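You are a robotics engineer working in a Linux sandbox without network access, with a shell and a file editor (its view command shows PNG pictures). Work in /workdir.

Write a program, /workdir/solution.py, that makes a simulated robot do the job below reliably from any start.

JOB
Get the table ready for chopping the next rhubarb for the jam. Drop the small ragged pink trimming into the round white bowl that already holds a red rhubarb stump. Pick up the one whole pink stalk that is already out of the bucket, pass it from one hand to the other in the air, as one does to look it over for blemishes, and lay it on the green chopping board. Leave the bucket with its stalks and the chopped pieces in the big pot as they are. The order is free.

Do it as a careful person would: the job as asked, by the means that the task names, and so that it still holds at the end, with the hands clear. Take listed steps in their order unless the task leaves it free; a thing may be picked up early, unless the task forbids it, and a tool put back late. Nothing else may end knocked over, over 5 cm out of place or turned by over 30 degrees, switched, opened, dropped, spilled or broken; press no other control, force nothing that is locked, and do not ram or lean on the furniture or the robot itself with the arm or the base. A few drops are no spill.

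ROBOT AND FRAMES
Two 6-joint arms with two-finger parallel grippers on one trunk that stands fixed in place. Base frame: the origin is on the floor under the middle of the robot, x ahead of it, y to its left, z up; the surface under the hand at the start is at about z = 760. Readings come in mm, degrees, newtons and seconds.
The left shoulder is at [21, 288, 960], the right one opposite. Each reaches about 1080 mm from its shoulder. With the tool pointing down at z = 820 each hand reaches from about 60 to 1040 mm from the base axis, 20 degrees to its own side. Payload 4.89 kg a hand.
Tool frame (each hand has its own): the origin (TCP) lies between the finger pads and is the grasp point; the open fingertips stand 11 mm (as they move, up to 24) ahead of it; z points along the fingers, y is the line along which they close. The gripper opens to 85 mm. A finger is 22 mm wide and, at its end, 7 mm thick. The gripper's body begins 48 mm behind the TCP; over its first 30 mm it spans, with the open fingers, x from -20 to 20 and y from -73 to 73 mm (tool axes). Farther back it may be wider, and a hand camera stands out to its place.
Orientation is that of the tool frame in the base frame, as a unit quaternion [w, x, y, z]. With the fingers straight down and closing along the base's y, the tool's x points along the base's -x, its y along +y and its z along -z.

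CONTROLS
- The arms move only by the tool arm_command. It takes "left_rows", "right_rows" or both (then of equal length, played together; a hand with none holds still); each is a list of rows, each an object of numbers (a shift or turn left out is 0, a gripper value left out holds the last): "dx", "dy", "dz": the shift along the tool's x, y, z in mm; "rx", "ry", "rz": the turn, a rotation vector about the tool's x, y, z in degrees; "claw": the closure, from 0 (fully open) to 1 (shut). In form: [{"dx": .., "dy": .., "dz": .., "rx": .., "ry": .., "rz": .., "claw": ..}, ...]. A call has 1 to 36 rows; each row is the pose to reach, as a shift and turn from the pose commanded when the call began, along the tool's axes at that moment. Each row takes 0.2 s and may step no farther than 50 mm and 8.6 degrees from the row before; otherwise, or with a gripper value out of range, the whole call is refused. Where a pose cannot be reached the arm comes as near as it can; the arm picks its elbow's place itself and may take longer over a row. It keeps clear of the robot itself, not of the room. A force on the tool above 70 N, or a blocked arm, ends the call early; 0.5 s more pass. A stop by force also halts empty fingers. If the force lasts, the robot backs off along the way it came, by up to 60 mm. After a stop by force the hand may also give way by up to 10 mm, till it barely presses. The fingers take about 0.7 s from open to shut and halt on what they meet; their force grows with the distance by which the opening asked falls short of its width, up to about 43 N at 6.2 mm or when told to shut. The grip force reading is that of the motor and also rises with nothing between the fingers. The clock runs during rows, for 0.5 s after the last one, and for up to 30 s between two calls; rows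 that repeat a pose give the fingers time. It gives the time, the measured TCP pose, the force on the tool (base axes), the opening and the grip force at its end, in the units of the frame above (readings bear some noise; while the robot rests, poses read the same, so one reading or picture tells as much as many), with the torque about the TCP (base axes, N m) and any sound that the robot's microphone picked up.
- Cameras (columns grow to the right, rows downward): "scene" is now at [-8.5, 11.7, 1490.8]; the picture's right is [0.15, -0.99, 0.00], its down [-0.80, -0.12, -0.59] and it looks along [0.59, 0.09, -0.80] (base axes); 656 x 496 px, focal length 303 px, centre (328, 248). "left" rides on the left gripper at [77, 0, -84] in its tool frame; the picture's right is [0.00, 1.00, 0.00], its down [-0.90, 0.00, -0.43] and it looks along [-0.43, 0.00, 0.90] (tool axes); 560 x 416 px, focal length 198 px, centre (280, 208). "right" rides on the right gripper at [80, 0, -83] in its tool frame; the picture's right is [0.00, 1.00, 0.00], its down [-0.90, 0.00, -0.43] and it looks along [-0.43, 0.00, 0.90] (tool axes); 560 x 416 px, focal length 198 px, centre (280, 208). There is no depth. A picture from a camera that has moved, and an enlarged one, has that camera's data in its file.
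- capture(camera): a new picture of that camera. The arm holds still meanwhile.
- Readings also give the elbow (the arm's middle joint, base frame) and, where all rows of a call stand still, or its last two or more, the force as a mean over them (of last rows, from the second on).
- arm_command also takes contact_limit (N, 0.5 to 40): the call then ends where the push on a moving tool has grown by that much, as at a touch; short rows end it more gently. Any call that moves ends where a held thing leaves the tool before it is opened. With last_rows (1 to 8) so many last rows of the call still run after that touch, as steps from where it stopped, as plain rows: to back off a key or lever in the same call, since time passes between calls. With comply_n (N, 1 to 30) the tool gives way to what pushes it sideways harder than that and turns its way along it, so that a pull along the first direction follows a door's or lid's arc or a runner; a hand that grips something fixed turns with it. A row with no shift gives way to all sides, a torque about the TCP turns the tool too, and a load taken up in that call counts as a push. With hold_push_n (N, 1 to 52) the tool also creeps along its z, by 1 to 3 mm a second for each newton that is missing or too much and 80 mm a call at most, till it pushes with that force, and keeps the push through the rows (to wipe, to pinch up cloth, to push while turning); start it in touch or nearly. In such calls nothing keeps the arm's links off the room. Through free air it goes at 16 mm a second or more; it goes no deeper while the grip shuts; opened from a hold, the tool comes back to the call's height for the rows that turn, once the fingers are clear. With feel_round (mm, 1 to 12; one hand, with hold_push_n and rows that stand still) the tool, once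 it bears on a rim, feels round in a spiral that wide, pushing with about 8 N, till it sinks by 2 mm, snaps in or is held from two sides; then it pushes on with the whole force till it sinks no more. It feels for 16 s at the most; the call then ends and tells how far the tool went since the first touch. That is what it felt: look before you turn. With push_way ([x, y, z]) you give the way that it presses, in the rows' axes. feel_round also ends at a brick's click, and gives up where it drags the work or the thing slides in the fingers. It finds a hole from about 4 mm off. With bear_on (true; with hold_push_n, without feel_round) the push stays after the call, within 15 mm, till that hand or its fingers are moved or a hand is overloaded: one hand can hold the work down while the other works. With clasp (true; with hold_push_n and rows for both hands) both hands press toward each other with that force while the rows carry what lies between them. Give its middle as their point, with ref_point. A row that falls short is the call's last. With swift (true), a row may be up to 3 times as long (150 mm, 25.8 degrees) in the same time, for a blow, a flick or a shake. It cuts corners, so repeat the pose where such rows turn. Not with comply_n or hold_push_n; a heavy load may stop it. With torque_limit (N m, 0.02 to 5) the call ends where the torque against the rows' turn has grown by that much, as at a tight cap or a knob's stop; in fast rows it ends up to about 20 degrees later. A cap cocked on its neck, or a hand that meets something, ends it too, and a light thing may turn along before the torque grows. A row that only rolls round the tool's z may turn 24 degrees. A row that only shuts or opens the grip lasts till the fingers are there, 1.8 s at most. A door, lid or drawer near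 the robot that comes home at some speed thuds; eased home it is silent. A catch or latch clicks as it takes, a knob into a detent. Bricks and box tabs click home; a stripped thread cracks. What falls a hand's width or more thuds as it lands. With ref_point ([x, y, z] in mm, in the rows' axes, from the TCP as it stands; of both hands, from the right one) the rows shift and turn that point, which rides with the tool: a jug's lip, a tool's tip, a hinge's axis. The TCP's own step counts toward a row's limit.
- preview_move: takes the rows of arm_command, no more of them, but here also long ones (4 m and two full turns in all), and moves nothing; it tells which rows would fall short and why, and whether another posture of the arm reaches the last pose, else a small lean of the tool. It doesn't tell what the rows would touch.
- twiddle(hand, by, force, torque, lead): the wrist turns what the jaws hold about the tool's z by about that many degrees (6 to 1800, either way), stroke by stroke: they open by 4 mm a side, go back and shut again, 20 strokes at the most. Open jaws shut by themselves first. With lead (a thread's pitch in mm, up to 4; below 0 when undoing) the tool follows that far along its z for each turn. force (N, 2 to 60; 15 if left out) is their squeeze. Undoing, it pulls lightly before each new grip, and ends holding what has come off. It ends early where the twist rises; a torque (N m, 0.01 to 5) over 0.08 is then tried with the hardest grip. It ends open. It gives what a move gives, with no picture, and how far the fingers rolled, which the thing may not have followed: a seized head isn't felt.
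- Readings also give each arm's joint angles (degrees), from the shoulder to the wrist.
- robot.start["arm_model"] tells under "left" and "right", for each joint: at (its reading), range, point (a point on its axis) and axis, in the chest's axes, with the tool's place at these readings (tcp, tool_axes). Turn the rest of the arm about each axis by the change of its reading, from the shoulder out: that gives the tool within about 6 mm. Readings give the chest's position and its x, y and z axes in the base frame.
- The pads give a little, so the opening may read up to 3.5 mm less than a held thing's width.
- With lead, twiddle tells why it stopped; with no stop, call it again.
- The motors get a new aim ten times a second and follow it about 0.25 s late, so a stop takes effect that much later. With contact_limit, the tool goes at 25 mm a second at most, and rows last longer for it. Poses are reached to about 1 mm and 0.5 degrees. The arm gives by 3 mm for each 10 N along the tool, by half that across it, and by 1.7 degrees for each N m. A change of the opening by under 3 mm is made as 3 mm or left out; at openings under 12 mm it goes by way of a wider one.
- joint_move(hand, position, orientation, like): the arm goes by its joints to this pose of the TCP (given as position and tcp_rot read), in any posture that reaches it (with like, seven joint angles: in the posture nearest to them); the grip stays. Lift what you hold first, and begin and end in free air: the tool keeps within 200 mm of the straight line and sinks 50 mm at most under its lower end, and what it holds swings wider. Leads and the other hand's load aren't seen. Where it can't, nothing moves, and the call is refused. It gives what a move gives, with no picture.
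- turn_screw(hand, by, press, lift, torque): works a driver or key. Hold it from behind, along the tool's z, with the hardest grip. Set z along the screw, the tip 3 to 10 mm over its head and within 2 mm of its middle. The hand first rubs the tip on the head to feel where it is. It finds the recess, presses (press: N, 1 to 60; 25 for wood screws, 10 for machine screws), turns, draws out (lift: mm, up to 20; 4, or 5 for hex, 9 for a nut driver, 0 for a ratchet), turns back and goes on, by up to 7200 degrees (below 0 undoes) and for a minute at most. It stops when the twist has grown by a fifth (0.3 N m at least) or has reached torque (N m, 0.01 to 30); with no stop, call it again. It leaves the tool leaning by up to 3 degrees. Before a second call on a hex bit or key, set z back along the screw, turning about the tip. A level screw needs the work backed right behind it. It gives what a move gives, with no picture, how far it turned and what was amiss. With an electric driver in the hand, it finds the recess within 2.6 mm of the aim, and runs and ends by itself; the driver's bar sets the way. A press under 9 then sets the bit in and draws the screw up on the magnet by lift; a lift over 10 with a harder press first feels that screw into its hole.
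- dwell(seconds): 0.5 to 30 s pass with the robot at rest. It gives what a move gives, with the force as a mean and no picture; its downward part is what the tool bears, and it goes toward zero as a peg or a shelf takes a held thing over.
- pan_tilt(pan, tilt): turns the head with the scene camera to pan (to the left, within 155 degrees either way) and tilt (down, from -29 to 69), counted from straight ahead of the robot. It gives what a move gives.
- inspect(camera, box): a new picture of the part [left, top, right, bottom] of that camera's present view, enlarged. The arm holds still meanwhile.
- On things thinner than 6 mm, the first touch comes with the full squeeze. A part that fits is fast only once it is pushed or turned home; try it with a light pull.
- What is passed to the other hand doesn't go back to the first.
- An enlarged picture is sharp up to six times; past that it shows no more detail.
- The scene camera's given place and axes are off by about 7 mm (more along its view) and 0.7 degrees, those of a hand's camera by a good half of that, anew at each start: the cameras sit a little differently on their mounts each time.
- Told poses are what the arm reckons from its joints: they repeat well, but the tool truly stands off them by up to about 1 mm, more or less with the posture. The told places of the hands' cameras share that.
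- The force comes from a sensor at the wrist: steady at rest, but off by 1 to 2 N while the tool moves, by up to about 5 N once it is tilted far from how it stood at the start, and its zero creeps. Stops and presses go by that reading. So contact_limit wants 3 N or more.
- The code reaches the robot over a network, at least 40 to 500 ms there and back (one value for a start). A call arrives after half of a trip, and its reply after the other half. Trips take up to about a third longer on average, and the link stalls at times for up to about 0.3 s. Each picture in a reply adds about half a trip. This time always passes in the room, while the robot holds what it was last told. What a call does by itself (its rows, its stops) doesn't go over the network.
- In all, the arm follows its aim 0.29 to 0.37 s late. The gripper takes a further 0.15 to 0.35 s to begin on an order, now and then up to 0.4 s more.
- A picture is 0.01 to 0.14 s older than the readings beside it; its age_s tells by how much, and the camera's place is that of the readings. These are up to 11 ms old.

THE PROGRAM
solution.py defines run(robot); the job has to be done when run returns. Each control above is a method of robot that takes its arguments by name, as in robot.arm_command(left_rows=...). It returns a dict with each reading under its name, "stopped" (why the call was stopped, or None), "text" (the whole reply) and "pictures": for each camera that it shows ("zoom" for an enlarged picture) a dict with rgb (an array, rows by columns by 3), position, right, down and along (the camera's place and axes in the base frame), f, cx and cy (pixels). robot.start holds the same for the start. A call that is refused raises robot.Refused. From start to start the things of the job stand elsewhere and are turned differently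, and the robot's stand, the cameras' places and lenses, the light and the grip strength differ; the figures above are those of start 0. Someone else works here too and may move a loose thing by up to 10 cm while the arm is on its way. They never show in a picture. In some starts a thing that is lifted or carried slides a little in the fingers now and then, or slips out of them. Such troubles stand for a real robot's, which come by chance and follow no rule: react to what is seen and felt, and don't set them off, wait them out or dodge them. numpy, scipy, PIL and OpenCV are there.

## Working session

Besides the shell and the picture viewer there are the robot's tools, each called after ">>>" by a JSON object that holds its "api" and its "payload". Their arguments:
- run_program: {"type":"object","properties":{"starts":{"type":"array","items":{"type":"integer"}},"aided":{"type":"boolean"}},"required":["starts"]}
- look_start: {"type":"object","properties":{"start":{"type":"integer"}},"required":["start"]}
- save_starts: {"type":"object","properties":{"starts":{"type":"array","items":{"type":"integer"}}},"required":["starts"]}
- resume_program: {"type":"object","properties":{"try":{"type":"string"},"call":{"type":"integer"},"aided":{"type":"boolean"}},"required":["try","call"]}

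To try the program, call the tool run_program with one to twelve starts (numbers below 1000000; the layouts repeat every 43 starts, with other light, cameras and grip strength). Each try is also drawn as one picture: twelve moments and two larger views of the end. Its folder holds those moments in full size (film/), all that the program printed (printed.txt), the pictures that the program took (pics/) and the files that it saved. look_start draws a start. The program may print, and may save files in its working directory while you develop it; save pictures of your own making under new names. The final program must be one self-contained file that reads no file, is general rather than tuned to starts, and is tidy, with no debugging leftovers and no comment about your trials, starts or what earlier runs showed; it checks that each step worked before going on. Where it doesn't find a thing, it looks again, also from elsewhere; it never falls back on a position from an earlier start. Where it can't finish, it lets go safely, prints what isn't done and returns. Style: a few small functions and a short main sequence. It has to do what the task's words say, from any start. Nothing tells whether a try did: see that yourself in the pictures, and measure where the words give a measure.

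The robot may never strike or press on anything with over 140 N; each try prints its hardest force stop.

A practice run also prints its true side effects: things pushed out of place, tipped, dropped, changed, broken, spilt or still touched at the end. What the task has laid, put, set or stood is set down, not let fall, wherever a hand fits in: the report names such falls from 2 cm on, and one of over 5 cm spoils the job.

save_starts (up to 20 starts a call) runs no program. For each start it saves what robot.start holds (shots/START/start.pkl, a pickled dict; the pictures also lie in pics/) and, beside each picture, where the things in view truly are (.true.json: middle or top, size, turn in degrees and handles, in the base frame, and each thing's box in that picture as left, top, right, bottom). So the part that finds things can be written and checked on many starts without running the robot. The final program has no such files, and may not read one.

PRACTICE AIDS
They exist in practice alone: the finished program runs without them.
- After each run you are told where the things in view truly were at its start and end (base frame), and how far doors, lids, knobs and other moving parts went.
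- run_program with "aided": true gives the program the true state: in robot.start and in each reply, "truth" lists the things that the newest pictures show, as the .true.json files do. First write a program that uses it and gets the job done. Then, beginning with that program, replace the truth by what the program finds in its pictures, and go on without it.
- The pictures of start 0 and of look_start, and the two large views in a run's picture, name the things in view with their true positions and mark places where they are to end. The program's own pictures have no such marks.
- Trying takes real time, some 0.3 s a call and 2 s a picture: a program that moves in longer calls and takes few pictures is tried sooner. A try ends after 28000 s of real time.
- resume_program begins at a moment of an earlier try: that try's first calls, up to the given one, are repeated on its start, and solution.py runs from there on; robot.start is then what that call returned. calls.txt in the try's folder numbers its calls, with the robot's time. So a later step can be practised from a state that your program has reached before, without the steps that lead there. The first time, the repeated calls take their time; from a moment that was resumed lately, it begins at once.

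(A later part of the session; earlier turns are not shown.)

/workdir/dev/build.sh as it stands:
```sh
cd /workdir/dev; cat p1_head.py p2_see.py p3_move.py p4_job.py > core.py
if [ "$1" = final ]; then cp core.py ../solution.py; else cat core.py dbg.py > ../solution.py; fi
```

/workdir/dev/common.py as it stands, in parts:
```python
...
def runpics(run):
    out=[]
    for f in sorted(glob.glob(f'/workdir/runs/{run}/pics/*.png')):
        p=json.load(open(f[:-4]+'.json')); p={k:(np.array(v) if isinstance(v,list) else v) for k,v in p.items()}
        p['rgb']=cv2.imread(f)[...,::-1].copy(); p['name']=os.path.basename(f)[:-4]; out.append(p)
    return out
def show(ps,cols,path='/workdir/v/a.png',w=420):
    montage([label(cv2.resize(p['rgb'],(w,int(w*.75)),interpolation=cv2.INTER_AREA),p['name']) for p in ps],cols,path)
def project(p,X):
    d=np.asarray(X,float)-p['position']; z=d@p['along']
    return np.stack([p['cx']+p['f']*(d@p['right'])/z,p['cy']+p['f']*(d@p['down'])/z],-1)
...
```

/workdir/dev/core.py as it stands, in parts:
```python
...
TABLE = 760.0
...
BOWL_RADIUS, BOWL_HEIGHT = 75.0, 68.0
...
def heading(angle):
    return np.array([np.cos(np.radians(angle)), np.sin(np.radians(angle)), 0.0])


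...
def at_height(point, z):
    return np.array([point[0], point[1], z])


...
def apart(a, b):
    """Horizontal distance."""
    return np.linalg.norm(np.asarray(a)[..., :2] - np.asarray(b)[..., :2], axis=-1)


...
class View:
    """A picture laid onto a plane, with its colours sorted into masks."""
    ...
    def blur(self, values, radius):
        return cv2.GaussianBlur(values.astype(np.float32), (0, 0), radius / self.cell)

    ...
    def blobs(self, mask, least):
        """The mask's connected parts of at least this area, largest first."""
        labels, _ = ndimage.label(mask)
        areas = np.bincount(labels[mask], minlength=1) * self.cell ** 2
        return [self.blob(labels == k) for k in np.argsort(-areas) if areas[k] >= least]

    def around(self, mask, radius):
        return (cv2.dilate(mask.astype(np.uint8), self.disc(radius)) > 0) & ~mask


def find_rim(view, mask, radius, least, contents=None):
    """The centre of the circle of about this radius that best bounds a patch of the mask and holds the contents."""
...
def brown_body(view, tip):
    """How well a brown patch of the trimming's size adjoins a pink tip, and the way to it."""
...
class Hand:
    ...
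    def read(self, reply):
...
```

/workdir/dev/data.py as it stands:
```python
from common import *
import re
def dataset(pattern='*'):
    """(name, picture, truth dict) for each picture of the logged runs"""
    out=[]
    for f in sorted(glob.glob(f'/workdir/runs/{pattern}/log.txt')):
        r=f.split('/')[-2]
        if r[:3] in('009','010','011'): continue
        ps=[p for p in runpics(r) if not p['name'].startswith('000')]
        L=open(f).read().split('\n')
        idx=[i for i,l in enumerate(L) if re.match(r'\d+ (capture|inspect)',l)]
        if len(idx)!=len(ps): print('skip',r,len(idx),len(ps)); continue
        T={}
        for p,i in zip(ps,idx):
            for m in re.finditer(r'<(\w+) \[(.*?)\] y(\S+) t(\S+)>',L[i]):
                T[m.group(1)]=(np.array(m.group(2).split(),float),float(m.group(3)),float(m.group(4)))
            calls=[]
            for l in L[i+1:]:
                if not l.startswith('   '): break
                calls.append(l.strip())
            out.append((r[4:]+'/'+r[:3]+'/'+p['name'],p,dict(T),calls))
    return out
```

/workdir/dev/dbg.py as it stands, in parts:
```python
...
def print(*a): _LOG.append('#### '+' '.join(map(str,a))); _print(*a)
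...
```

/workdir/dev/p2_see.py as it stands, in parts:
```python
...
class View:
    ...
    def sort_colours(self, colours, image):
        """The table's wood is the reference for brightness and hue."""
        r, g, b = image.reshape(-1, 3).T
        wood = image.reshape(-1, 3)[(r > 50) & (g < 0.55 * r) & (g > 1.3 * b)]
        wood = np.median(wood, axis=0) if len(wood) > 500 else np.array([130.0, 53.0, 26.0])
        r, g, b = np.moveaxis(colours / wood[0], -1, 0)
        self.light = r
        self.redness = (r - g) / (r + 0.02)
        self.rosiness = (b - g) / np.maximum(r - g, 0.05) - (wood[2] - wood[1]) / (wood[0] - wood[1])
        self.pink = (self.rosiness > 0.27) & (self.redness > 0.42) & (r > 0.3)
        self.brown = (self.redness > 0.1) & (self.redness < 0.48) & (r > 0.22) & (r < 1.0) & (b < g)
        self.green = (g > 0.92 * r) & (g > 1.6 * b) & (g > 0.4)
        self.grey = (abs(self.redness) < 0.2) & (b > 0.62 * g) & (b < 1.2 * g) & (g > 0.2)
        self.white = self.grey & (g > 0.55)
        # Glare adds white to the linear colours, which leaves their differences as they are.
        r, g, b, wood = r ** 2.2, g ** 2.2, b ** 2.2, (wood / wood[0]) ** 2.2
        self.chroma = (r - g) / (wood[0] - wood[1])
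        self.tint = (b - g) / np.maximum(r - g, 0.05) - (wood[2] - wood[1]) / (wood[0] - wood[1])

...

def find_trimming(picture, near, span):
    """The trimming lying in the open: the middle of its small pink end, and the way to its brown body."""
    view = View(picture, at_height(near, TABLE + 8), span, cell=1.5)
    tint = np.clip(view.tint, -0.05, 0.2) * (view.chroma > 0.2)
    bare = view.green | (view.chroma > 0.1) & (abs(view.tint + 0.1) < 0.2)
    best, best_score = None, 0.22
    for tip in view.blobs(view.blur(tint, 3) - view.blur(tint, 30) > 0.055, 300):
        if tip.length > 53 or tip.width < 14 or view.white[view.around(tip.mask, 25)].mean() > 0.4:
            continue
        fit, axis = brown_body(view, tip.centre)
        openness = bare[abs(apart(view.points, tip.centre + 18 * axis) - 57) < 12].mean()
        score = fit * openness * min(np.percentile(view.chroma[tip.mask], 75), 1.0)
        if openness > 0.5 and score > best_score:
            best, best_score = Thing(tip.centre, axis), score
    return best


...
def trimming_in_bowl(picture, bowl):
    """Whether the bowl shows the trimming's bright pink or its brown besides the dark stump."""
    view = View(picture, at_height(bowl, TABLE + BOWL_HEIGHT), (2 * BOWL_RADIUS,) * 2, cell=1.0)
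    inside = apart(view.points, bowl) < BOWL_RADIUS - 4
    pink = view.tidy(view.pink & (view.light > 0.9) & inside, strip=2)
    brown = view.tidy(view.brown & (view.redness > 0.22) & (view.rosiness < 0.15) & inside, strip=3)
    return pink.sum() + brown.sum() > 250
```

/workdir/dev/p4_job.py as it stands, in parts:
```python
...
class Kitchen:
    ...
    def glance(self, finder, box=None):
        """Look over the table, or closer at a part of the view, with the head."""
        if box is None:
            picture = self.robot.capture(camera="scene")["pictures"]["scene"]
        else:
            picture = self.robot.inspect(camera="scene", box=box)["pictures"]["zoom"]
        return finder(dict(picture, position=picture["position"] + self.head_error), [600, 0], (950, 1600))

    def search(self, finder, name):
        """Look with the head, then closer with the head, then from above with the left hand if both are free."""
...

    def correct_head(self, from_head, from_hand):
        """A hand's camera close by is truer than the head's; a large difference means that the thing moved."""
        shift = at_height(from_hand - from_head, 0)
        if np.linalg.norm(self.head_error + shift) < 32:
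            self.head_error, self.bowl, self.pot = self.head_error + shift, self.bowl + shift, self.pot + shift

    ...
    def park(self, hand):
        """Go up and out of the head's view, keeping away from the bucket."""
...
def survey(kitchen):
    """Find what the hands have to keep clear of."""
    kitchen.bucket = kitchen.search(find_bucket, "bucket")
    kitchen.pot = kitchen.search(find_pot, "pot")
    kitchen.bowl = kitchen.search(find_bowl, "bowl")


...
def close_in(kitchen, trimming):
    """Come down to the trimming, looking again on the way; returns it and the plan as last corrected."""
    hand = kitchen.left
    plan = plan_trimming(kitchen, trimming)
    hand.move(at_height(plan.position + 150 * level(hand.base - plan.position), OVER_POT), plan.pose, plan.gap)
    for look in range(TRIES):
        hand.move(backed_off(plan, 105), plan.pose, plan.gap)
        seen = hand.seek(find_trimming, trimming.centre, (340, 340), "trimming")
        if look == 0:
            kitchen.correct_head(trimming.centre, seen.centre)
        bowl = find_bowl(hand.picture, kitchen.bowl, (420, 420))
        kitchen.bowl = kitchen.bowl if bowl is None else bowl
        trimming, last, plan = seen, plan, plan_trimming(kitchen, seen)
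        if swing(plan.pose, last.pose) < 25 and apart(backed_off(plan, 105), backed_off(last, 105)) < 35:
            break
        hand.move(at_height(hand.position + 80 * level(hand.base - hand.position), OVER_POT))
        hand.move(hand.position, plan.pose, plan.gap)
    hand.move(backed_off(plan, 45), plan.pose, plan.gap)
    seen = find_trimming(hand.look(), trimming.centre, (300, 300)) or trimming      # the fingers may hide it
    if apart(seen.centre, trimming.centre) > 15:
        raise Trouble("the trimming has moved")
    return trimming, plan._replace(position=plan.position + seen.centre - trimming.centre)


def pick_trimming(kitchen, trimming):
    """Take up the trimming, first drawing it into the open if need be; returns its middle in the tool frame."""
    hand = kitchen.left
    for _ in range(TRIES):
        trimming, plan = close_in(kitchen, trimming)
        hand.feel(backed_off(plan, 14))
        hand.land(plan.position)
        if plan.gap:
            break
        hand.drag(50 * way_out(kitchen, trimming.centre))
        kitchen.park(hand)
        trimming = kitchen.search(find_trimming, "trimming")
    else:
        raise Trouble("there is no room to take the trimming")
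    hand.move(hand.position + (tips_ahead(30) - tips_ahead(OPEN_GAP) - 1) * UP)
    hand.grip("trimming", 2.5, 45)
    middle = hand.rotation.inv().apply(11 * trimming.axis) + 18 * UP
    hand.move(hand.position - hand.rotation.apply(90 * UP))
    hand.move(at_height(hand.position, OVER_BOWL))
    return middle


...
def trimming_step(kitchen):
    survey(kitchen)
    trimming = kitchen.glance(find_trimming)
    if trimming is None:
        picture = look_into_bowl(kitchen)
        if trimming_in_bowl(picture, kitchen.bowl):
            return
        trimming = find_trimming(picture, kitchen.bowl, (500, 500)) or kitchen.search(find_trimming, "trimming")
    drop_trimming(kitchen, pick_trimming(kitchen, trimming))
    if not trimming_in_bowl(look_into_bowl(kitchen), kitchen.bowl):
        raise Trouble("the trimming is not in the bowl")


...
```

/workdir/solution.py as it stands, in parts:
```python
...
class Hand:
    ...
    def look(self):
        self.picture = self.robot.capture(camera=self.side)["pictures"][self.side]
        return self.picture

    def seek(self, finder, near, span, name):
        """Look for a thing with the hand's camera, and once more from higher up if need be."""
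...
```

```bash
cd /workdir/dev && python - <<'E'
from common import *
exec(open('core.py').read())
P={p['name']:p for p in runpics('020_start18')}
show([P['025_left'],P['051_left']],2,w=560)
p=P['025_left']; near=np.array([678,-111,768.])
view = View(p, at_height(near, TABLE + 8), (340,340), cell=1.5)
tint = np.clip(view.tint, -0.05, 0.2) * (view.chroma > 0.2)
bare = view.green | (view.chroma > 0.1) & (abs(view.tint + 0.1) < 0.2)
for tip in view.blobs(view.blur(tint, 3) - view.blur(tint, 30) > 0.055, 300):
    fit, axis = brown_body(view, tip.centre)
    openness = bare[abs(apart(view.points, tip.centre + 18 * axis) - 57) < 12].mean()
    print(tip.centre.round(),round(tip.length),round(tip.width),view.white[view.around(tip.mask, 25)].mean().round(2),round(fit,2),round(openness,2),np.percentile(view.chroma[tip.mask], 75).round(2))
p=P['051_left']
view = View(p, at_height([795,-140], TABLE + BOWL_HEIGHT), (450,450))
red = (view.rosiness > 0.25) & (view.redness > 0.33) & (view.light > 0.2)
for least in (0.38,0.3,0.2): print(find_rim(view, view.white & (view.light > 0.7), BOWL_RADIUS, least, red))
E
```

```text
[ 676. -108.  768.] 32 24 0.0 0.51 1.0 1.42
[ 831. -125.  768.] 34 21 0.16 0.87 0.67 0.93
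None
None
[ 810. -133.  828.]
```

View /workdir/v/a.png

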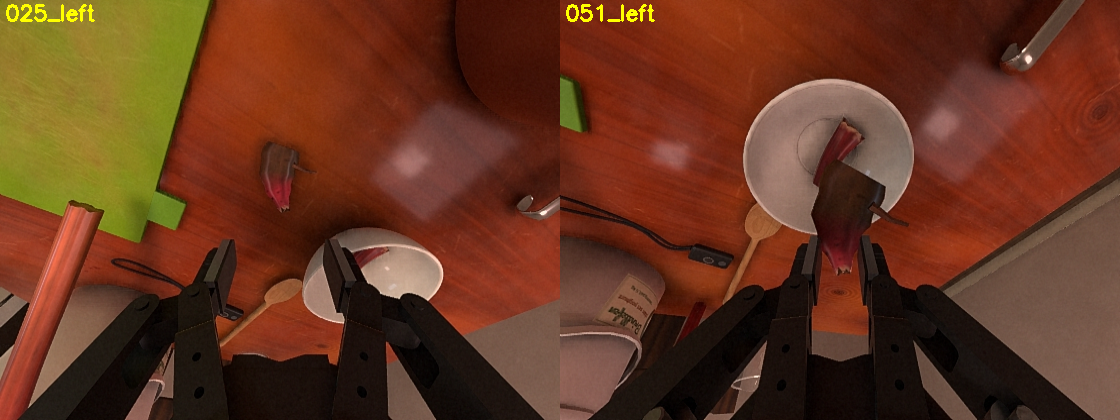

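```bash
cd /workdir/dev && python - <<'E'
from common import *
exec(open('core.py').read())
P={p['name']:p for p in runpics('020_start18')}
p=P['051_left']
view = View(p, at_height([810,-130], TABLE + BOWL_HEIGHT), (220,220))
for a in range(0,360,45):
    q=np.array([810,-130,828])+62*heading(a); i=np.unravel_index(apart(view.points,q).argmin(),view.light.shape)
    u,v=project(p,q).astype(int)
    print(a,p['rgb'][v,u],view.light[i].round(2),view.redness[i].round(2),view.white[i])
# all hand pictures taken with the trimming held over the bowl
import re
res=[]
for f in sorted(glob.glob('/workdir/runs/01[2-9]_*/log.txt')+glob.glob('/workdir/runs/020_*/log.txt')):
    L=open(f).read().split('\n')
    for i,l in enumerate(L):
        if 'plan_drop' in l and i+3<len(L) and 'find_bowl' in L[i+3]: res.append((f.split('/')[-2],'None' in L[i+3]))
print(len(res),[r for r,n in res if n])
E
```

```text
0 [159 140 127] 1.24 0.12 True
45 [133 116 105] 1.1 0.13 True
90 [125  96  85] 1.04 0.23 False
135 [148 117 105] 1.24 0.21 False
180 [142 109  98] 1.16 0.23 False
225 [156 119 106] 1.28 0.23 False
270 [136 106  90] 1.13 0.22 False
315 [43 13 10] 0.37 0.63 False
86 ['020_start18']
```

```bash
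cd /workdir/dev && cat ev3.py; cat ev2.py; cat tset.py | head -40
```

```text
from data import *
import sys,collections
from multiprocessing import Pool
cv2.setNumThreads(1)
exec(open('p1_head.py').read()+open('p2_see.py').read())
D=[]
for n,p,T,c in dataset('01[2-9]*')+dataset('0[2-9]*'):
    if 'bowl' not in T or not c: continue
    o=T['bowl'][0]-[710,-130,794]
    head=n.endswith(('scene','zoom'))
    for call in c:
        f=call.split()[0]
        if f=='find_stalk': D.append((n,p,f,T['stalk'][0],head))
        if f=='find_board': D.append((n,p,f,T['board'][0]+17*heading(T['board'][1]+90),head))
        if f=='find_bowl' and (head or 'None' not in call): D.append((n,p,f,T['bowl'][0],head))
        if f=='find_pot': D.append((n,p,f,o+[663,174,0],head))
        if f=='find_bucket' and head: D.append((n,p,f,o+[445,-505,0],head))
for s in starts():
    st=load(s); o=offset(s); T=truth(s); g=lambda n:[t for t in T if t['name']==n and t['centre'][2]<800][0]
    p=st['pictures']['scene']
    D.append((f's{s}',p,'find_stalk',np.array(g('rhubarb stalk')['centre']),'start'))
    D.append((f's{s}',p,'find_board',np.array(g('chopping board')['centre'])+17*heading(g('chopping board')['yaw']+90),'start'))
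    D.append((f's{s}',p,'find_bowl',o+[710,-130,0],'start')); D.append((f's{s}',p,'find_pot',o+[663,174,0],'start')); D.append((f's{s}',p,'find_bucket',o+[445,-505,0],'start'))
    if any(t['name']=='rhubarb stalk' and t['centre'][2]<800 for t in json.load(open(f'/workdir/shots/{s}/pics/000_left.true.json'))['things']):
        D.append((f's{s}L',st['pictures']['left'],'find_stalk',np.array(g('rhubarb stalk')['centre']),'startL'))
if len(sys.argv)>1: D=[d for d in D if d[2][5:] in sys.argv[1:]]
def one(i):
    n,p,f,t,head=D[i]
    r=globals()[f](p,[600,0],(950,1600)) if head in(True,'start') else globals()[f](p,t,(640,640) if f=='find_stalk' else (450,450))
    if isinstance(r,Thing): r=r.centre
    return None if r is None else float(apart(r,t))
with Pool(2) as P: R=P.map(one,range(len(D)))
G=collections.defaultdict(list)
for d,r in zip(D,R): G[d[2],str(d[4])].append((d[0].replace('start',''),r))
for k,v in sorted(G.items()):
    e=[r for n,r in v if r is not None]; lim=60 if k[0]=='find_bucket' else 40
    print(k,len(v),'err50/95',np.percentile(e,[50,95]).round(),'missed',[n for n,r in v if r is None][:14],'bad',[(n,round(r)) for n,r in v if r is not None and r>lim][:10])
from common import *
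import sys
from multiprocessing import Pool
cv2.setNumThreads(1)
exec(open('p1_head.py').read()+open(sys.argv[1]).read())
S=pickle.load(open('/tmp/tset.pkl','rb'))
def one(i):
    n,p,c,yaw,t=S[i]
    head=n.endswith(('scene','zoom'))
    r=find_trimming(p,[600,0],(950,1600)) if head else find_trimming(p,c,(500,500))
    sc=globals().get('DBG',[0])[0]
    if r is None: return (n,c[2]<775,head,None,sc)
    ax=heading(yaw-86); e=r.centre-(c-21*ax)
    return (n,c[2]<775,head,(e@ax,e@np.cross(UP,ax),(bearing(r.axis)-yaw+86+180)%360-180),sc)
with Pool(8) as P: R=P.map(one,range(len(S)))
for head in (True,False):
    on=[r for r in R if r[1] and r[2]==head]
    E=np.array([r[3] for r in on if r[3] is not None]); ok=(abs(E)<[45,45,20]).all(1)
    print('head' if head else 'hand',len(on),'found',len(E),'good',ok.sum(),'mean',E[ok].mean(0).round(1),'sd',E[ok].std(0).round(1),'max',abs(E[ok]).max(0).round(), 'score pct',np.percentile([r[4] for r in on if r[3] is not None],[0,2,10,50]).round(2))
    print('  missed',' '.join(r[0].replace('start','') for r in on if r[3] is None)[:1100])
    print('  bad',[(r[0].replace('start',''),np.round(r[3]).tolist(),round(float(r[4]),2)) for r in on if r[3] is not None and not (abs(np.array(r[3]))<[45,45,20]).all()][:12])
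print('in bowl/air:',sum(not r[1] for r in R),'found',[(r[0],np.round(r[3]).tolist(),round(float(r[4]),2)) for r in R if not r[1] and r[3] is not None][:20])
from data import *
import pickle
S=[]
for n,p,T,c in dataset():
    if 'trimming' not in T: continue
    ctr,yaw,tilt=T['trimming']
    if any(x.startswith('find_trimming') for x in c) or (n.endswith('scene') and any(x.startswith('find_pot') for x in c)):
        S.append((n,p,ctr,yaw,tilt))
for s in starts():
    st=load(s)
    for cam in ('scene','left','right'):
        t=[t for t in json.load(open(f'/workdir/shots/{s}/pics/000_{cam}.true.json'))['things'] if t['name']=='rhubarb trimming']
        if t: S.append((f's{s}_{cam}',{k:(np.array(v) if isinstance(v,(list,tuple)) else v) for k,v in st['pictures'][cam].items()},np.array(t[0]['centre']),t[0]['yaw'],3))
pickle.dump(S,open('/tmp/tset.pkl','wb')); print(len(S))
```

```bash
cd /workdir/dev && (time python ev3.py bowl pot bucket) 2>&1 | cut -c1-400; cp p2_see.py /tmp/p2_old.py; sed -i 's/self.grey = (abs(self.redness) < 0.2) \&/self.grey = (self.redness > -0.2) \& (self.redness < 0.27) \&/' p2_see.py; grep -n "self.grey =" p2_see.py; python ev3.py bowl pot bucket | cut -c1-400
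```

```text
('find_bowl', 'False') 146 err50/95 [4. 9.] missed ['88/014/019_left'] bad []
('find_bowl', 'True') 181 err50/95 [14. 29.] missed ['6/012/014_scene'] bad []
('find_bowl', 'start') 71 err50/95 [13. 23.] missed ['s6'] bad []
('find_bucket', 'True') 258 err50/95 [13. 36.] missed ['6/012/004_scene', '68/013/004_scene', '6/019/004_scene'] bad [('11/019/004_scene', 60)]
('find_bucket', 'start') 71 err50/95 [14. 49.] missed ['s6'] bad []
('find_pot', 'True') 179 err50/95 [14. 25.] missed [] bad []
('find_pot', 'start') 71 err50/95 [13. 23.] missed [] bad []

real	0m51.376s
user	1m16.330s
sys	0m2.320s
30:        self.grey = (self.redness > -0.2) & (self.redness < 0.27) & (b > 0.62 * g) & (b < 1.2 * g) & (g > 0.2)
('find_bowl', 'False') 146 err50/95 [4. 9.] missed ['69/013/033_left', '88/014/019_left', '265/017/018_left', '265/017/023_left', '14/020/115_left', '17/020/019_left'] bad []
('find_bowl', 'True') 181 err50/95 [15. 28.] missed ['6/012/014_scene'] bad []
('find_bowl', 'start') 71 err50/95 [13. 23.] missed ['s6'] bad []
('find_bucket', 'True') 258 err50/95 [13. 36.] missed ['6/012/004_scene', '68/013/004_scene', '6/019/004_scene'] bad [('11/019/004_scene', 60)]
('find_bucket', 'start') 71 err50/95 [14. 49.] missed ['s6'] bad []
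('find_pot', 'True') 179 err50/95 [14. 25.] missed [] bad []
('find_pot', 'start') 71 err50/95 [13. 23.] missed [] bad []
```

```bash
cd /workdir/dev && cp /tmp/p2_old.py p2_see.py && python - <<'E'
p='p2_see.py'; s=open(p).read()
def rep(a,b,n=1):
    global s
    assert s.count(a)==n,(a,s.count(a)); s=s.replace(a,b)
rep('''        self.brown = (self.redness > 0.1) & (self.redness < 0.48) & (r > 0.22) & (r < 1.0) & (b < g)
''','''        self.brown = (self.redness > 0.22) & (self.redness < 0.48) & (r > 0.22) & (r < 1.0) & (b < g)
''')
rep('view.brown & (view.redness > 0.22) & (view.rosiness < 0.15)','view.brown & (view.rosiness < 0.15)')
rep('def find_trimming(picture, near, span):','def find_trimming(picture, near, span, bowl):')
rep('"""The trimming lying in the open: the middle','"""The trimming lying outside the bowl: the middle')
rep('''        if tip.length > 53 or tip.width < 14 or view.white[view.around(tip.mask, 25)].mean() > 0.4:
''','''        in_dish = apart(tip.centre, bowl) < 0.6 * BOWL_RADIUS or view.white[view.around(tip.mask, 25)].mean() > 0.4
        if in_dish or tip.length > 53 or tip.width < 14:
''')
open(p,'w').write(s)
p='p4_job.py'; s=open(p).read()
rep('''    def correct_head(self''','''    def find_trimming(self, picture, near, span):
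        return find_trimming(picture, near, span, self.bowl)

    def correct_head(self''')
rep('hand.seek(find_trimming,','hand.seek(kitchen.find_trimming,')
rep('''    seen = find_trimming(hand.look(), trimming.centre, (300, 300)) or trimming      # the fingers may hide it''','''    seen = kitchen.find_trimming(hand.look(), trimming.centre, (300, 300)) or trimming      # the fingers may hide it''')
rep('''        kitchen.park(hand)
        trimming = kitchen.search(find_trimming, "trimming")
''','''        kitchen.park(hand)
        survey(kitchen)
        trimming = kitchen.search(kitchen.find_trimming, "trimming")
''')
rep('kitchen.glance(find_trimming)','kitchen.glance(kitchen.find_trimming)')
rep('''        trimming = find_trimming(picture, kitchen.bowl, (500, 500)) or kitchen.search(find_trimming, "trimming")
''','''        trimming = (kitchen.find_trimming(picture, kitchen.bowl, (500, 500))
                    or kitchen.search(kitchen.find_trimming, "trimming"))
''')
open(p,'w').write(s)
E
bash build.sh final; cd ..; python -c "import solution"; grep -n "find_trimming" solution.py; awk 'length>120' solution.py; wc -l solution.py; python -m pyflakes solution.py 2>&1 | head
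python - <<'E'
import re,collections
s=open('/workdir/solution.py').read()
c=collections.Counter(re.findall(r'[A-Za-z_]\w*',s))
names=set(re.findall(r'def (\w+)',s))|set(re.findall(r'\b[A-Z][A-Z_]{2,}\b',s))|set(re.findall(r'self\.(\w+)',s))
print([n for n in names if c[n]<2])
E
```

```text
236:def find_trimming(picture, near, span, bowl):
490:    def find_trimming(self, picture, near, span):
491:        return find_trimming(picture, near, span, self.bowl)
580:        seen = hand.seek(kitchen.find_trimming, trimming.centre, (340, 340), "trimming")
591:    seen = kitchen.find_trimming(hand.look(), trimming.centre, (300, 300)) or trimming      # the fingers may hide it
609:        trimming = kitchen.search(kitchen.find_trimming, "trimming")
679:    trimming = kitchen.glance(kitchen.find_trimming)
684:        trimming = (kitchen.find_trimming(picture, kitchen.bowl, (500, 500))
685:                    or kitchen.search(kitchen.find_trimming, "trimming"))
822 solution.py
python3.13: No module named pyflakes
['BORDER_CONSTANT', 'MORPH_OPEN', 'run', 'INTER_LINEAR', 'MORPH_CLOSE', 'MORPH_ELLIPSE']
```

>>> {"api": "run_program", "payload": {"starts": [1000,1003,1006,1009,1012,1015,1018,1033,1036,1039]}}

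```text
start 1000: the program ran to its end; ended at 142 s after 70 calls; force stops 0; side effects: none; picture: runs/021_start1000/film.png
truly, at the start (base frame, mm): rhubarb trimming middle [611.0, -262.0, 765.0], turned 90.0 degrees; scrap bowl middle [760.0, -230.0, 794.0], turned 90.0 degrees; rhubarb stalk middle [385.0, 139.0, 769.0], turned 118.0 degrees; chopping board middle [424.0, -228.0, 764.0], turned 91.0 degrees; rhubarb stalk middle [452.0, -487.0, 962.0], turned 91.0 degrees; stock pot middle [713.0, 74.0, 840.0], turned 94.0 degrees; rhubarb stalk middle [531.0, -523.0, 1023.0], turned 97.0 degrees; rhubarb stalk middle [438.0, -570.0, 1001.0], turned 152.0 degrees; rhubarb stalk middle [427.0, -561.0, 967.0], turned 109.0 degrees; rhubarb stalk middle [546.0, -502.0, 959.0], turned 40.0 degrees; rhubarb piece middle [678.0, 71.0, 775.0], turned 90.0 degrees; rhubarb piece middle [681.0, 36.0, 773.0], turned 90.0 degrees; rhubarb stalk middle [511.0, -488.0, 902.0], turned 95.0 degrees; rhubarb stalk middle [489.0, -576.0, 996.0], turned 163.0 degrees; rhubarb piece middle [711.0, 109.0, 772.0], turned 90.0 degrees; rhubarb piece middle [713.0, 74.0, 771.0], turned 90.0 degrees
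truly, at the end (base frame, mm): rhubarb trimming middle [765.0, -238.0, 796.0], turned 86.0 degrees; scrap bowl middle [760.0, -230.0, 794.0], turned 90.0 degrees; rhubarb stalk middle [418.0, -232.0, 777.0], turned 59.0 degrees; chopping board middle [424.0, -229.0, 764.0], turned 91.0 degrees; sugar tub middle [610.0, 400.0, 833.0], turned 50.0 degrees
truly, parts that move: shutter button slides from 0 (shut) to 2 (open) mm: -0 at the start, -0 to -0 on the way, -0 at the end; bucket handle turns from 0 (shut) to 251 (open) degrees: -0 at the start, -0 to -0 on the way, -0 at the end
done: the trimming into the bowl
done: the stalk onto the board

start 1003: the program ran to its end; ended at 132 s after 70 calls; force stops 0; side effects: none; picture: runs/021_start1003/film.png
truly, at the start (base frame, mm): rhubarb trimming middle [550.0, -134.0, 765.0], turned -174.0 degrees; scrap bowl middle [710.0, -180.0, 794.0], turned 90.0 degrees; rhubarb stalk middle [335.0, 254.0, 769.0], turned 26.0 degrees; chopping board middle [374.0, -179.0, 764.0], turned 91.0 degrees; rhubarb stalk middle [481.0, -473.0, 1023.0], turned 97.0 degrees; stock pot middle [663.0, 124.0, 840.0], turned 94.0 degrees; rhubarb stalk middle [496.0, -452.0, 959.0], turned 40.0 degrees; rhubarb stalk middle [402.0, -437.0, 962.0], turned 91.0 degrees; rhubarb stalk middle [527.0, -498.0, 959.0], turned -9.0 degrees; rhubarb piece middle [628.0, 121.0, 775.0], turned 90.0 degrees; rhubarb piece middle [593.0, 118.0, 775.0], turned 90.0 degrees; rhubarb piece middle [626.0, 156.0, 772.0], turned 90.0 degrees; rhubarb piece middle [623.0, 191.0, 772.0], turned 90.0 degrees; rhubarb piece middle [591.0, 153.0, 771.0], turned 90.0 degrees; rhubarb piece middle [661.0, 158.0, 772.0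], turned 90.0 degrees; rhubarb stalk middle [461.0, -439.0, 902.0], turned 95.0 degrees
truly, at the end (base frame, mm): rhubarb trimming middle [701.0, -186.0, 789.0], turned 169.0 degrees; scrap bowl middle [710.0, -180.0, 794.0], turned 90.0 degrees; rhubarb stalk middle [359.0, -183.0, 777.0], turned 60.0 degrees; chopping board middle [374.0, -179.0, 764.0], turned 91.0 degrees; sugar tub middle [560.0, 450.0, 833.0], turned 50.0 degrees; rhubarb stalk middle [402.0, -437.0, 962.0], turned 91.0 degrees; rhubarb stalk middle [481.0, -473.0, 1023.0], turned 97.0 degrees; rhubarb stalk middle [387.0, -520.0, 1001.0], turned 152.0 degrees
truly, parts that move: shutter button slides from 0 (shut) to 2 (open) mm: -0 at the start, -0 to -0 on the way, -0 at the end; bucket handle turns from 0 (shut) to 251 (open) degrees: -0 at the start, -0 to -0 on the way, -0 at the end
done: the trimming into the bowl
done: the stalk onto the board

start 1006: the program ran to its end; ended at 149 s after 70 calls; force stops 0; side effects: none; picture: runs/021_start1006/film.png
truly, at the start (base frame, mm): rhubarb trimming middle [599.0, -147.0, 765.0], turned 175.0 degrees; scrap bowl middle [760.0, -180.0, 794.0], turned 90.0 degrees; rhubarb stalk middle [370.0, 214.0, 769.0], turned -95.0 degrees; chopping board middle [424.0, -179.0, 764.0], turned 91.0 degrees; rhubarb stalk middle [452.0, -437.0, 962.0], turned 91.0 degrees; rhubarb stalk middle [531.0, -473.0, 1023.0], turned 97.0 degrees; rhubarb stalk middle [437.0, -520.0, 1001.0], turned 152.0 degrees; rhubarb stalk middle [427.0, -511.0, 967.0], turned 109.0 degrees; rhubarb stalk middle [546.0, -452.0, 959.0], turned 40.0 degrees; stock pot middle [713.0, 124.0, 840.0], turned 94.0 degrees; rhubarb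 stalk middle [511.0, -439.0, 902.0], turned 95.0 degrees; rhubarb stalk middle [488.0, -526.0, 996.0], turned 163.0 degrees; rhubarb stalk middle [477.0, -486.0, 901.0], turned 58.0 degrees; rhubarb piece middle [676.0, 156.0, 772.0], turned 90.0 degrees; rhubarb piece middle [643.0, 118.0, 775.0], turned 90.0 degrees; rhubarb piece middle [708.0, 193.0, 772.0], turned 90.0 degrees
truly, at the end (base frame, mm): rhubarb trimming middle [778.0, -183.0, 792.0], turned 171.0 degrees; scrap bowl middle [760.0, -180.0, 794.0], turned 90.0 degrees; rhubarb stalk middle [415.0, -172.0, 777.0], turned -122.0 degrees; chopping board middle [424.0, -179.0, 764.0], turned 91.0 degrees; sugar tub middle [610.0, 450.0, 833.0], turned 50.0 degrees; rhubarb stalk middle [452.0, -437.0, 962.0], turned 91.0 degrees
truly, parts that move: bucket handle turns from 0 (shut) to 251 (open) degrees: -0 at the start, -0 to -0 on the way, -0 at the end
done: the trimming into the bowl
done: the stalk onto the board

start 1009: the simulator could not run this start; take another

start 1012: the program ran to its end; ended at 159 s after 70 calls; force stops 0; side effects: none; picture: runs/021_start1012/film.png
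truly, at the start (base frame, mm): rhubarb trimming middle [635.0, -189.0, 765.0], turned 179.0 degrees; scrap bowl middle [760.0, -130.0, 794.0], turned 90.0 degrees; rhubarb stalk middle [356.0, 307.0, 769.0], turned -117.0 degrees; chopping board middle [424.0, -129.0, 764.0], turned 91.0 degrees; rhubarb stalk middle [452.0, -387.0, 962.0], turned 91.0 degrees; rhubarb stalk middle [531.0, -423.0, 1023.0], turned 97.0 degrees; rhubarb stalk middle [437.0, -470.0, 1001.0], turned 152.0 degrees; rhubarb stalk middle [546.0, -402.0, 959.0], turned 40.0 degrees; rhubarb stalk middle [427.0, -461.0, 967.0], turned 109.0 degrees; rhubarb stalk middle [511.0, -389.0, 902.0], turned 95.0 degrees; rhubarb stalk middle [488.0, -476.0, 996.0], turned 163.0 degrees; rhubarb stalk middle [477.0, -436.0, 901.0], turned 58.0 degrees; rhubarb stalk middle [471.0, -496.0, 961.0], turned 115.0 degrees; rhubarb stalk middle [450.0, -502.0, 969.0], turned -155.0 degrees; rhubarb stalk middle [577.0, -448.0, 959.0], turned -9.0 degrees; rhubarb stalk middle [429.0, -516.0, 991.0], turned 134.0 degrees
truly, at the end (base frame, mm): rhubarb trimming middle [775.0, -132.0, 795.0], turned 172.0 degrees; scrap bowl middle [760.0, -130.0, 794.0], turned 90.0 degrees; rhubarb stalk middle [406.0, -126.0, 777.0], turned -122.0 degrees; chopping board middle [424.0, -129.0, 764.0], turned 91.0 degrees; rhubarb stalk middle [452.0, -387.0, 962.0], turned 91.0 degrees; rhubarb stalk middle [437.0, -470.0, 1001.0], turned 152.0 degrees; sugar tub middle [610.0, 500.0, 833.0], turned 50.0 degrees; rhubarb stalk middle [531.0, -423.0, 1023.0], turned 97.0 degrees; rhubarb stalk middle [427.0, -461.0, 967.0], turned 109.0 degrees
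truly, parts that move: shutter button slides from 0 (shut) to 2 (open) mm: -0 at the start, -0 to -0 on the way, -0 at the end; bucket handle turns from 0 (shut) to 251 (open) degrees: -0 at the start, -0 to -0 on the way, -0 at the end
done: the trimming into the bowl
done: the stalk onto the board

start 1015: the program ran to its end; ended at 203 s after 91 calls; force stops 0; side effects: none; picture: runs/021_start1015/film.png
truly, at the start (base frame, mm): rhubarb trimming middle [581.0, -183.0, 765.0], turned -169.0 degrees; scrap bowl middle [710.0, -180.0, 794.0], turned 90.0 degrees; rhubarb stalk middle [334.0, 218.0, 769.0], turned -148.0 degrees; chopping board middle [374.0, -179.0, 764.0], turned 91.0 degrees; rhubarb stalk middle [402.0, -437.0, 962.0], turned 91.0 degrees; rhubarb stalk middle [481.0, -473.0, 1023.0], turned 97.0 degrees; stock pot middle [663.0, 124.0, 840.0], turned 94.0 degrees; rhubarb stalk middle [496.0, -452.0, 959.0], turned 40.0 degrees; rhubarb piece middle [593.0, 118.0, 775.0], turned 90.0 degrees; rhubarb piece middle [628.0, 121.0, 775.0], turned 90.0 degrees; rhubarb piece middle [631.0, 86.0, 773.0], turned 90.0 degrees; rhubarb piece middle [626.0, 156.0, 772.0], turned 90.0 degrees; rhubarb piece middle [633.0, 51.0, 773.0], turned 90.0 degrees; rhubarb stalk middle [387.0, -520.0, 1001.0], turned 152.0 degrees; rhubarb piece middle [623.0, 191.0, 772.0], turned 90.0 degrees; rhubarb piece middle [663.0, 123.0, 771.0], turned 90.0 degrees
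truly, at the end (base frame, mm): rhubarb trimming middle [714.0, -180.0, 796.0], turned -147.0 degrees; scrap bowl middle [710.0, -180.0, 794.0], turned 90.0 degrees; rhubarb stalk middle [359.0, -171.0, 777.0], turned -123.0 degrees; chopping board middle [374.0, -179.0, 764.0], turned 91.0 degrees; sugar tub middle [560.0, 450.0, 833.0], turned 50.0 degrees; rhubarb stalk middle [402.0, -437.0, 962.0], turned 91.0 degrees; rhubarb stalk middle [481.0, -473.0, 1023.0], turned 97.0 degrees; rhubarb stalk middle [387.0, -520.0, 1001.0], turned 152.0 degrees
truly, parts that move: shutter button slides from 0 (shut) to 2 (open) mm: -0 at the start, -0 to -0 on the way, -0 at the end; bucket handle turns from 0 (shut) to 251 (open) degrees: -0 at the start, -0 to -0 on the way, -0 at the end
starting over: the left hand did not get hold of the trimming
done: the trimming into the bowl
done: the stalk onto the board

start 1018: the program ran to its end; ended at 126 s after 70 calls; force stops 0; side effects: none; picture: runs/021_start1018/film.png
truly, at the start (base frame, mm): rhubarb trimming middle [569.0, -75.0, 765.0], turned 97.0 degrees; scrap bowl middle [710.0, -130.0, 794.0], turned 90.0 degrees; rhubarb stalk middle [345.0, 229.0, 769.0], turned 72.0 degrees; chopping board middle [374.0, -129.0, 764.0], turned 91.0 degrees; rhubarb stalk middle [481.0, -423.0, 1023.0], turned 97.0 degrees; rhubarb stalk middle [496.0, -402.0, 959.0], turned 40.0 degrees; rhubarb stalk middle [402.0, -387.0, 962.0], turned 91.0 degrees; rhubarb stalk middle [527.0, -448.0, 959.0], turned -9.0 degrees; rhubarb stalk middle [540.0, -470.0, 988.0], turned 88.0 degrees; rhubarb stalk middle [438.0, -476.0, 996.0], turned 163.0 degrees; stock pot middle [663.0, 174.0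, 840.0], turned 94.0 degrees; rhubarb stalk middle [461.0, -389.0, 902.0], turned 95.0 degrees; rhubarb stalk middle [387.0, -470.0, 1001.0], turned 152.0 degrees; rhubarb stalk middle [539.0, -429.0, 907.0], turned 7.0 degrees; rhubarb stalk middle [377.0, -461.0, 967.0], turned 109.0 degrees; rhubarb stalk middle [471.0, -473.0, 934.0], turned 119.0 degrees
truly, at the end (base frame, mm): rhubarb trimming middle [719.0, -142.0, 794.0], turned 93.0 degrees; scrap bowl middle [710.0, -130.0, 794.0], turned 90.0 degrees; rhubarb stalk middle [361.0, -131.0, 777.0], turned 59.0 degrees; chopping board middle [374.0, -129.0, 764.0], turned 91.0 degrees; rhubarb stalk middle [402.0, -387.0, 962.0], turned 91.0 degrees; rhubarb stalk middle [481.0, -423.0, 1023.0], turned 97.0 degrees; sugar tub middle [560.0, 500.0, 833.0], turned 50.0 degrees; rhubarb stalk middle [387.0, -470.0, 1001.0], turned 152.0 degrees; rhubarb stalk middle [377.0, -461.0, 967.0], turned 109.0 degrees; rhubarb stalk middle [438.0, -476.0, 996.0], turned 163.0 degrees; rhubarb stalk middle [379.0, -516.0, 991.0], turned 134.0 degrees
truly, parts that move: shutter button slides from 0 (shut) to 2 (open) mm: -0 at the start, -0 to -0 on the way, -0 at the end
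done: the trimming into the bowl
done: the stalk onto the board

start 1033: the program ran to its end; ended at 199 s after 117 calls; force stops 0; side effects: none; picture: runs/021_start1033/film.png
truly, at the start (base frame, mm): rhubarb trimming middle [561.0, -213.0, 765.0], turned 90.0 degrees; scrap bowl middle [710.0, -180.0, 794.0], turned 90.0 degrees; rhubarb stalk middle [358.0, 192.0, 769.0], turned 122.0 degrees; chopping board middle [374.0, -179.0, 764.0], turned 91.0 degrees; rhubarb stalk middle [540.0, -520.0, 988.0], turned 88.0 degrees; rhubarb stalk middle [481.0, -473.0, 1023.0], turned 97.0 degrees; rhubarb stalk middle [527.0, -498.0, 959.0], turned -9.0 degrees; rhubarb stalk middle [496.0, -452.0, 959.0], turned 40.0 degrees; rhubarb stalk middle [565.0, -534.0, 933.0], turned -31.0 degrees; rhubarb stalk middle [539.0, -479.0, 907.0], turned 7.0 degrees; rhubarb stalk middle [518.0, -507.0, 897.0], turned 1.0 degrees; rhubarb stalk middle [497.0, -515.0, 913.0], turned -7.0 degrees; rhubarb stalk middle [565.0, -540.0, 874.0], turned -22.0 degrees; bucket handle middle [542.0, -529.0, 885.0], turned to -0.0 degrees (shut 0.0, open 251.0); rhubarb stalk middle [471.0, -523.0, 934.0], turned 119.0 degrees; rhubarb stalk middle [508.0, -547.0, 914.0], turned -66.0 degrees
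truly, at the end (base frame, mm): rhubarb trimming middle [646.0, -240.0, 784.0], turned -70.0 degrees; scrap bowl middle [710.0, -180.0, 794.0], turned 90.0 degrees; rhubarb stalk middle [364.0, -180.0, 777.0], turned 59.0 degrees; chopping board middle [374.0, -179.0, 764.0], turned 91.0 degrees; sugar tub middle [560.0, 450.0, 833.0], turned 50.0 degrees; rhubarb stalk middle [402.0, -437.0, 962.0], turned 91.0 degrees; rhubarb stalk middle [481.0, -473.0, 1023.0], turned 97.0 degrees; rhubarb stalk middle [387.0, -520.0, 1001.0], turned 152.0 degrees
truly, parts that move: bucket handle turns from 0 (shut) to 251 (open) degrees: -0 at the start, -0 to -0 on the way, -0 at the end; shutter button slides from 0 (shut) to 2 (open) mm: -0 at the start, -0 to -0 on the way, -0 at the end
starting over: the trimming slipped out of the left hand
starting over: the trimming is no longer where it was seen
starting over: the trimming is no longer where it was seen
starting over: the trimming is no longer where it was seen
starting over: the trimming is no longer where it was seen
starting over: the trimming is no longer where it was seen
not done: the trimming into the bowl
done: the stalk onto the board

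start 1036: the program ran to its end; ended at 292 s after 151 calls; force stops 0; side effects: none; picture: runs/021_start1036/film.png
truly, at the start (base frame, mm): rhubarb trimming middle [634.0, -136.0, 765.0], turned 170.0 degrees; scrap bowl middle [760.0, -130.0, 794.0], turned 90.0 degrees; rhubarb stalk middle [331.0, 357.0, 769.0], turned -93.0 degrees; chopping board middle [395.0, 6.0, 764.0], turned 5.0 degrees; rhubarb stalk middle [531.0, -423.0, 1023.0], turned 97.0 degrees; rhubarb stalk middle [546.0, -402.0, 959.0], turned 40.0 degrees; rhubarb stalk middle [452.0, -387.0, 962.0], turned 91.0 degrees; rhubarb stalk middle [511.0, -389.0, 902.0], turned 95.0 degrees; rhubarb stalk middle [577.0, -448.0, 959.0], turned -9.0 degrees; rhubarb stalk middle [589.0, -429.0, 907.0], turned 7.0 degrees; rhubarb stalk middle [590.0, -470.0, 988.0], turned 88.0 degrees; rhubarb stalk middle [488.0, -476.0, 996.0], turned 163.0 degrees; rhubarb stalk middle [477.0, -436.0, 901.0], turned 58.0 degrees; rhubarb stalk middle [521.0, -473.0, 934.0], turned 119.0 degrees; rhubarb stalk middle [547.0, -465.0, 913.0], turned -7.0 degrees; rhubarb stalk middle [568.0, -457.0, 897.0], turned 1.0 degrees
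truly, at the end (base frame, mm): rhubarb trimming middle [778.0, -134.0, 791.0], turned 144.0 degrees; scrap bowl middle [760.0, -130.0, 794.0], turned 90.0 degrees; rhubarb stalk middle [397.0, 28.0, 777.0], turned -143.0 degrees; chopping board middle [395.0, 6.0, 764.0], turned 5.0 degrees; rhubarb stalk middle [452.0, -387.0, 962.0], turned 91.0 degrees; rhubarb stalk middle [437.0, -470.0, 1001.0], turned 152.0 degrees; sugar tub middle [610.0, 500.0, 833.0], turned 50.0 degrees; rhubarb stalk middle [531.0, -423.0, 1023.0], turned 97.0 degrees; rhubarb stalk middle [427.0, -461.0, 967.0], turned 109.0 degrees
truly, parts that move: shutter button slides from 0 (shut) to 2 (open) mm: -0 at the start, -0 to -0 on the way, -0 at the end; bucket handle turns from 0 (shut) to 251 (open) degrees: -0 at the start, -0 to -0 on the way, -0 at the end
starting over: the left hand did not get hold of the trimming
starting over: the left hand did not get hold of the trimming
starting over: the left hand did not get hold of the trimming
done: the trimming into the bowl
done: the stalk onto the board

start 1039: the program ran to its end; ended at 134 s after 70 calls; force stops 0; side effects: none; picture: runs/021_start1039/film.png
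truly, at the start (base frame, mm): rhubarb trimming middle [598.0, -92.0, 765.0], turned 5.0 degrees; scrap bowl middle [760.0, -130.0, 794.0], turned 90.0 degrees; rhubarb stalk middle [316.0, 221.0, 769.0], turned 94.0 degrees; chopping board middle [424.0, -129.0, 764.0], turned 91.0 degrees; rhubarb stalk middle [531.0, -423.0, 1023.0], turned 97.0 degrees; rhubarb stalk middle [546.0, -402.0, 959.0], turned 40.0 degrees; rhubarb stalk middle [452.0, -387.0, 962.0], turned 91.0 degrees; rhubarb stalk middle [577.0, -448.0, 959.0], turned -9.0 degrees; rhubarb stalk middle [590.0, -470.0, 988.0], turned 88.0 degrees; rhubarb stalk middle [488.0, -476.0, 996.0], turned 163.0 degrees; rhubarb stalk middle [511.0, -389.0, 902.0], turned 95.0 degrees; rhubarb stalk middle [437.0, -470.0, 1001.0], turned 152.0 degrees; rhubarb stalk middle [589.0, -429.0, 907.0], turned 7.0 degrees; rhubarb stalk middle [521.0, -473.0, 934.0], turned 119.0 degrees; rhubarb stalk middle [427.0, -461.0, 967.0], turned 109.0 degrees; rhubarb stalk middle [547.0, -465.0, 913.0], turned -7.0 degrees
truly, at the end (base frame, mm): rhubarb trimming middle [766.0, -130.0, 795.0], turned 41.0 degrees; scrap bowl middle [760.0, -130.0, 794.0], turned 90.0 degrees; rhubarb stalk middle [418.0, -126.0, 777.0], turned 59.0 degrees; chopping board middle [424.0, -129.0, 764.0], turned 91.0 degrees; rhubarb stalk middle [452.0, -387.0, 962.0], turned 91.0 degrees; rhubarb stalk middle [437.0, -470.0, 1001.0], turned 152.0 degrees; sugar tub middle [610.0, 500.0, 833.0], turned 50.0 degrees; rhubarb stalk middle [531.0, -423.0, 1023.0], turned 97.0 degrees; rhubarb stalk middle [427.0, -461.0, 967.0], turned 109.0 degrees
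truly, parts that move: shutter button slides from 0 (shut) to 2 (open) mm: -0 at the start, -0 to -0 on the way, -0 at the end; bucket handle turns from 0 (shut) to 251 (open) degrees: -0 at the start, -0 to -0 on the way, -0 at the end
done: the trimming into the bowl
done: the stalk onto the board
```

```bash
cd /workdir && ls runs/021_start1033; head -60 runs/021_start1033/calls.txt | cut -c1-200; ls runs/021_start1033/pics | grep png | tr '\n' ' '
```

```text
calls.txt
film
film.png
pics
printed.txt
solution.py
1 3.9 s arm_command
2 5.0 s pan_tilt
3 5.0 s capture
4 5.1 s capture
5 6.6 s arm_command
6 8.6 s arm_command
7 11.1 s arm_command
8 14.5 s arm_command
9 14.5 s capture
10 14.6 s capture
11 14.8 s capture
12 15.0 s capture
13 22.0 s arm_command
14 24.4 s arm_command
15 24.5 s capture
16 26.1 s arm_command
17 26.1 s capture
18 28.4 s arm_command
19 30.2 s arm_command
20 31.5 s arm_command
21 32.9 s arm_command
22 34.6 s arm_command
23 36.6 s arm_command
24 43.2 s arm_command
25 43.3 s capture
26 43.4 s capture
27 43.5 s capture
28 43.7 s capture
29 49.8 s arm_command
30 52.0 s arm_command
31 52.0 s capture
32 53.7 s arm_command
33 53.8 s capture
34 55.4 s arm_command
35 61.2 s arm_command
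36 61.3 s capture
37 61.4 s capture
38 61.5 s capture
39 61.8 s capture
40 67.7 s arm_command
41 70.0 s arm_command
42 70.0 s capture
43 71.7 s arm_command
44 71.7 s capture
45 73.4 s arm_command
46 79.2 s arm_command
47 79.3 s capture
48 79.4 s capture
49 79.5 s capture
50 79.8 s capture
51 85.8 s arm_command
52 88.0 s arm_command
53 88.1 s capture
54 89.7 s arm_command
55 89.8 s capture
56 91.4 s arm_command
57 97.3 s arm_command
58 97.3 s capture
59 97.4 s capture
60 97.6 s capture
000_left.png 000_right.png 000_scene.png 003_scene.png 004_right.png 010_scene.png 011_scene.png 012_scene.png 013_scene.png 017_left.png 019_left.png 030_scene.png 031_scene.png 032_scene.png 033_scene.png 037_left.png 039_left.png 044_scene.png 045_scene.png 046_scene.png 047_scene.png 051_left.png 053_left.png 058_scene.png 059_scene.png 060_scene.png 061_scene.png 065_left.png 067_left.png 072_scene.png 073_scene.png 074_scene.png 075_scene.png 079_left.png 081_left.png 086_scene.png 087_scene.png 088_scene.png 089_scene.png 093_left.png 095_left.png 099_scene.png 100_scene.png 101_scene.png 102_scene.png 103_scene.png 108_right.png 118_left.png 131_scene.png 133_scene.png 141_scene.png 142_scene.png 
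```

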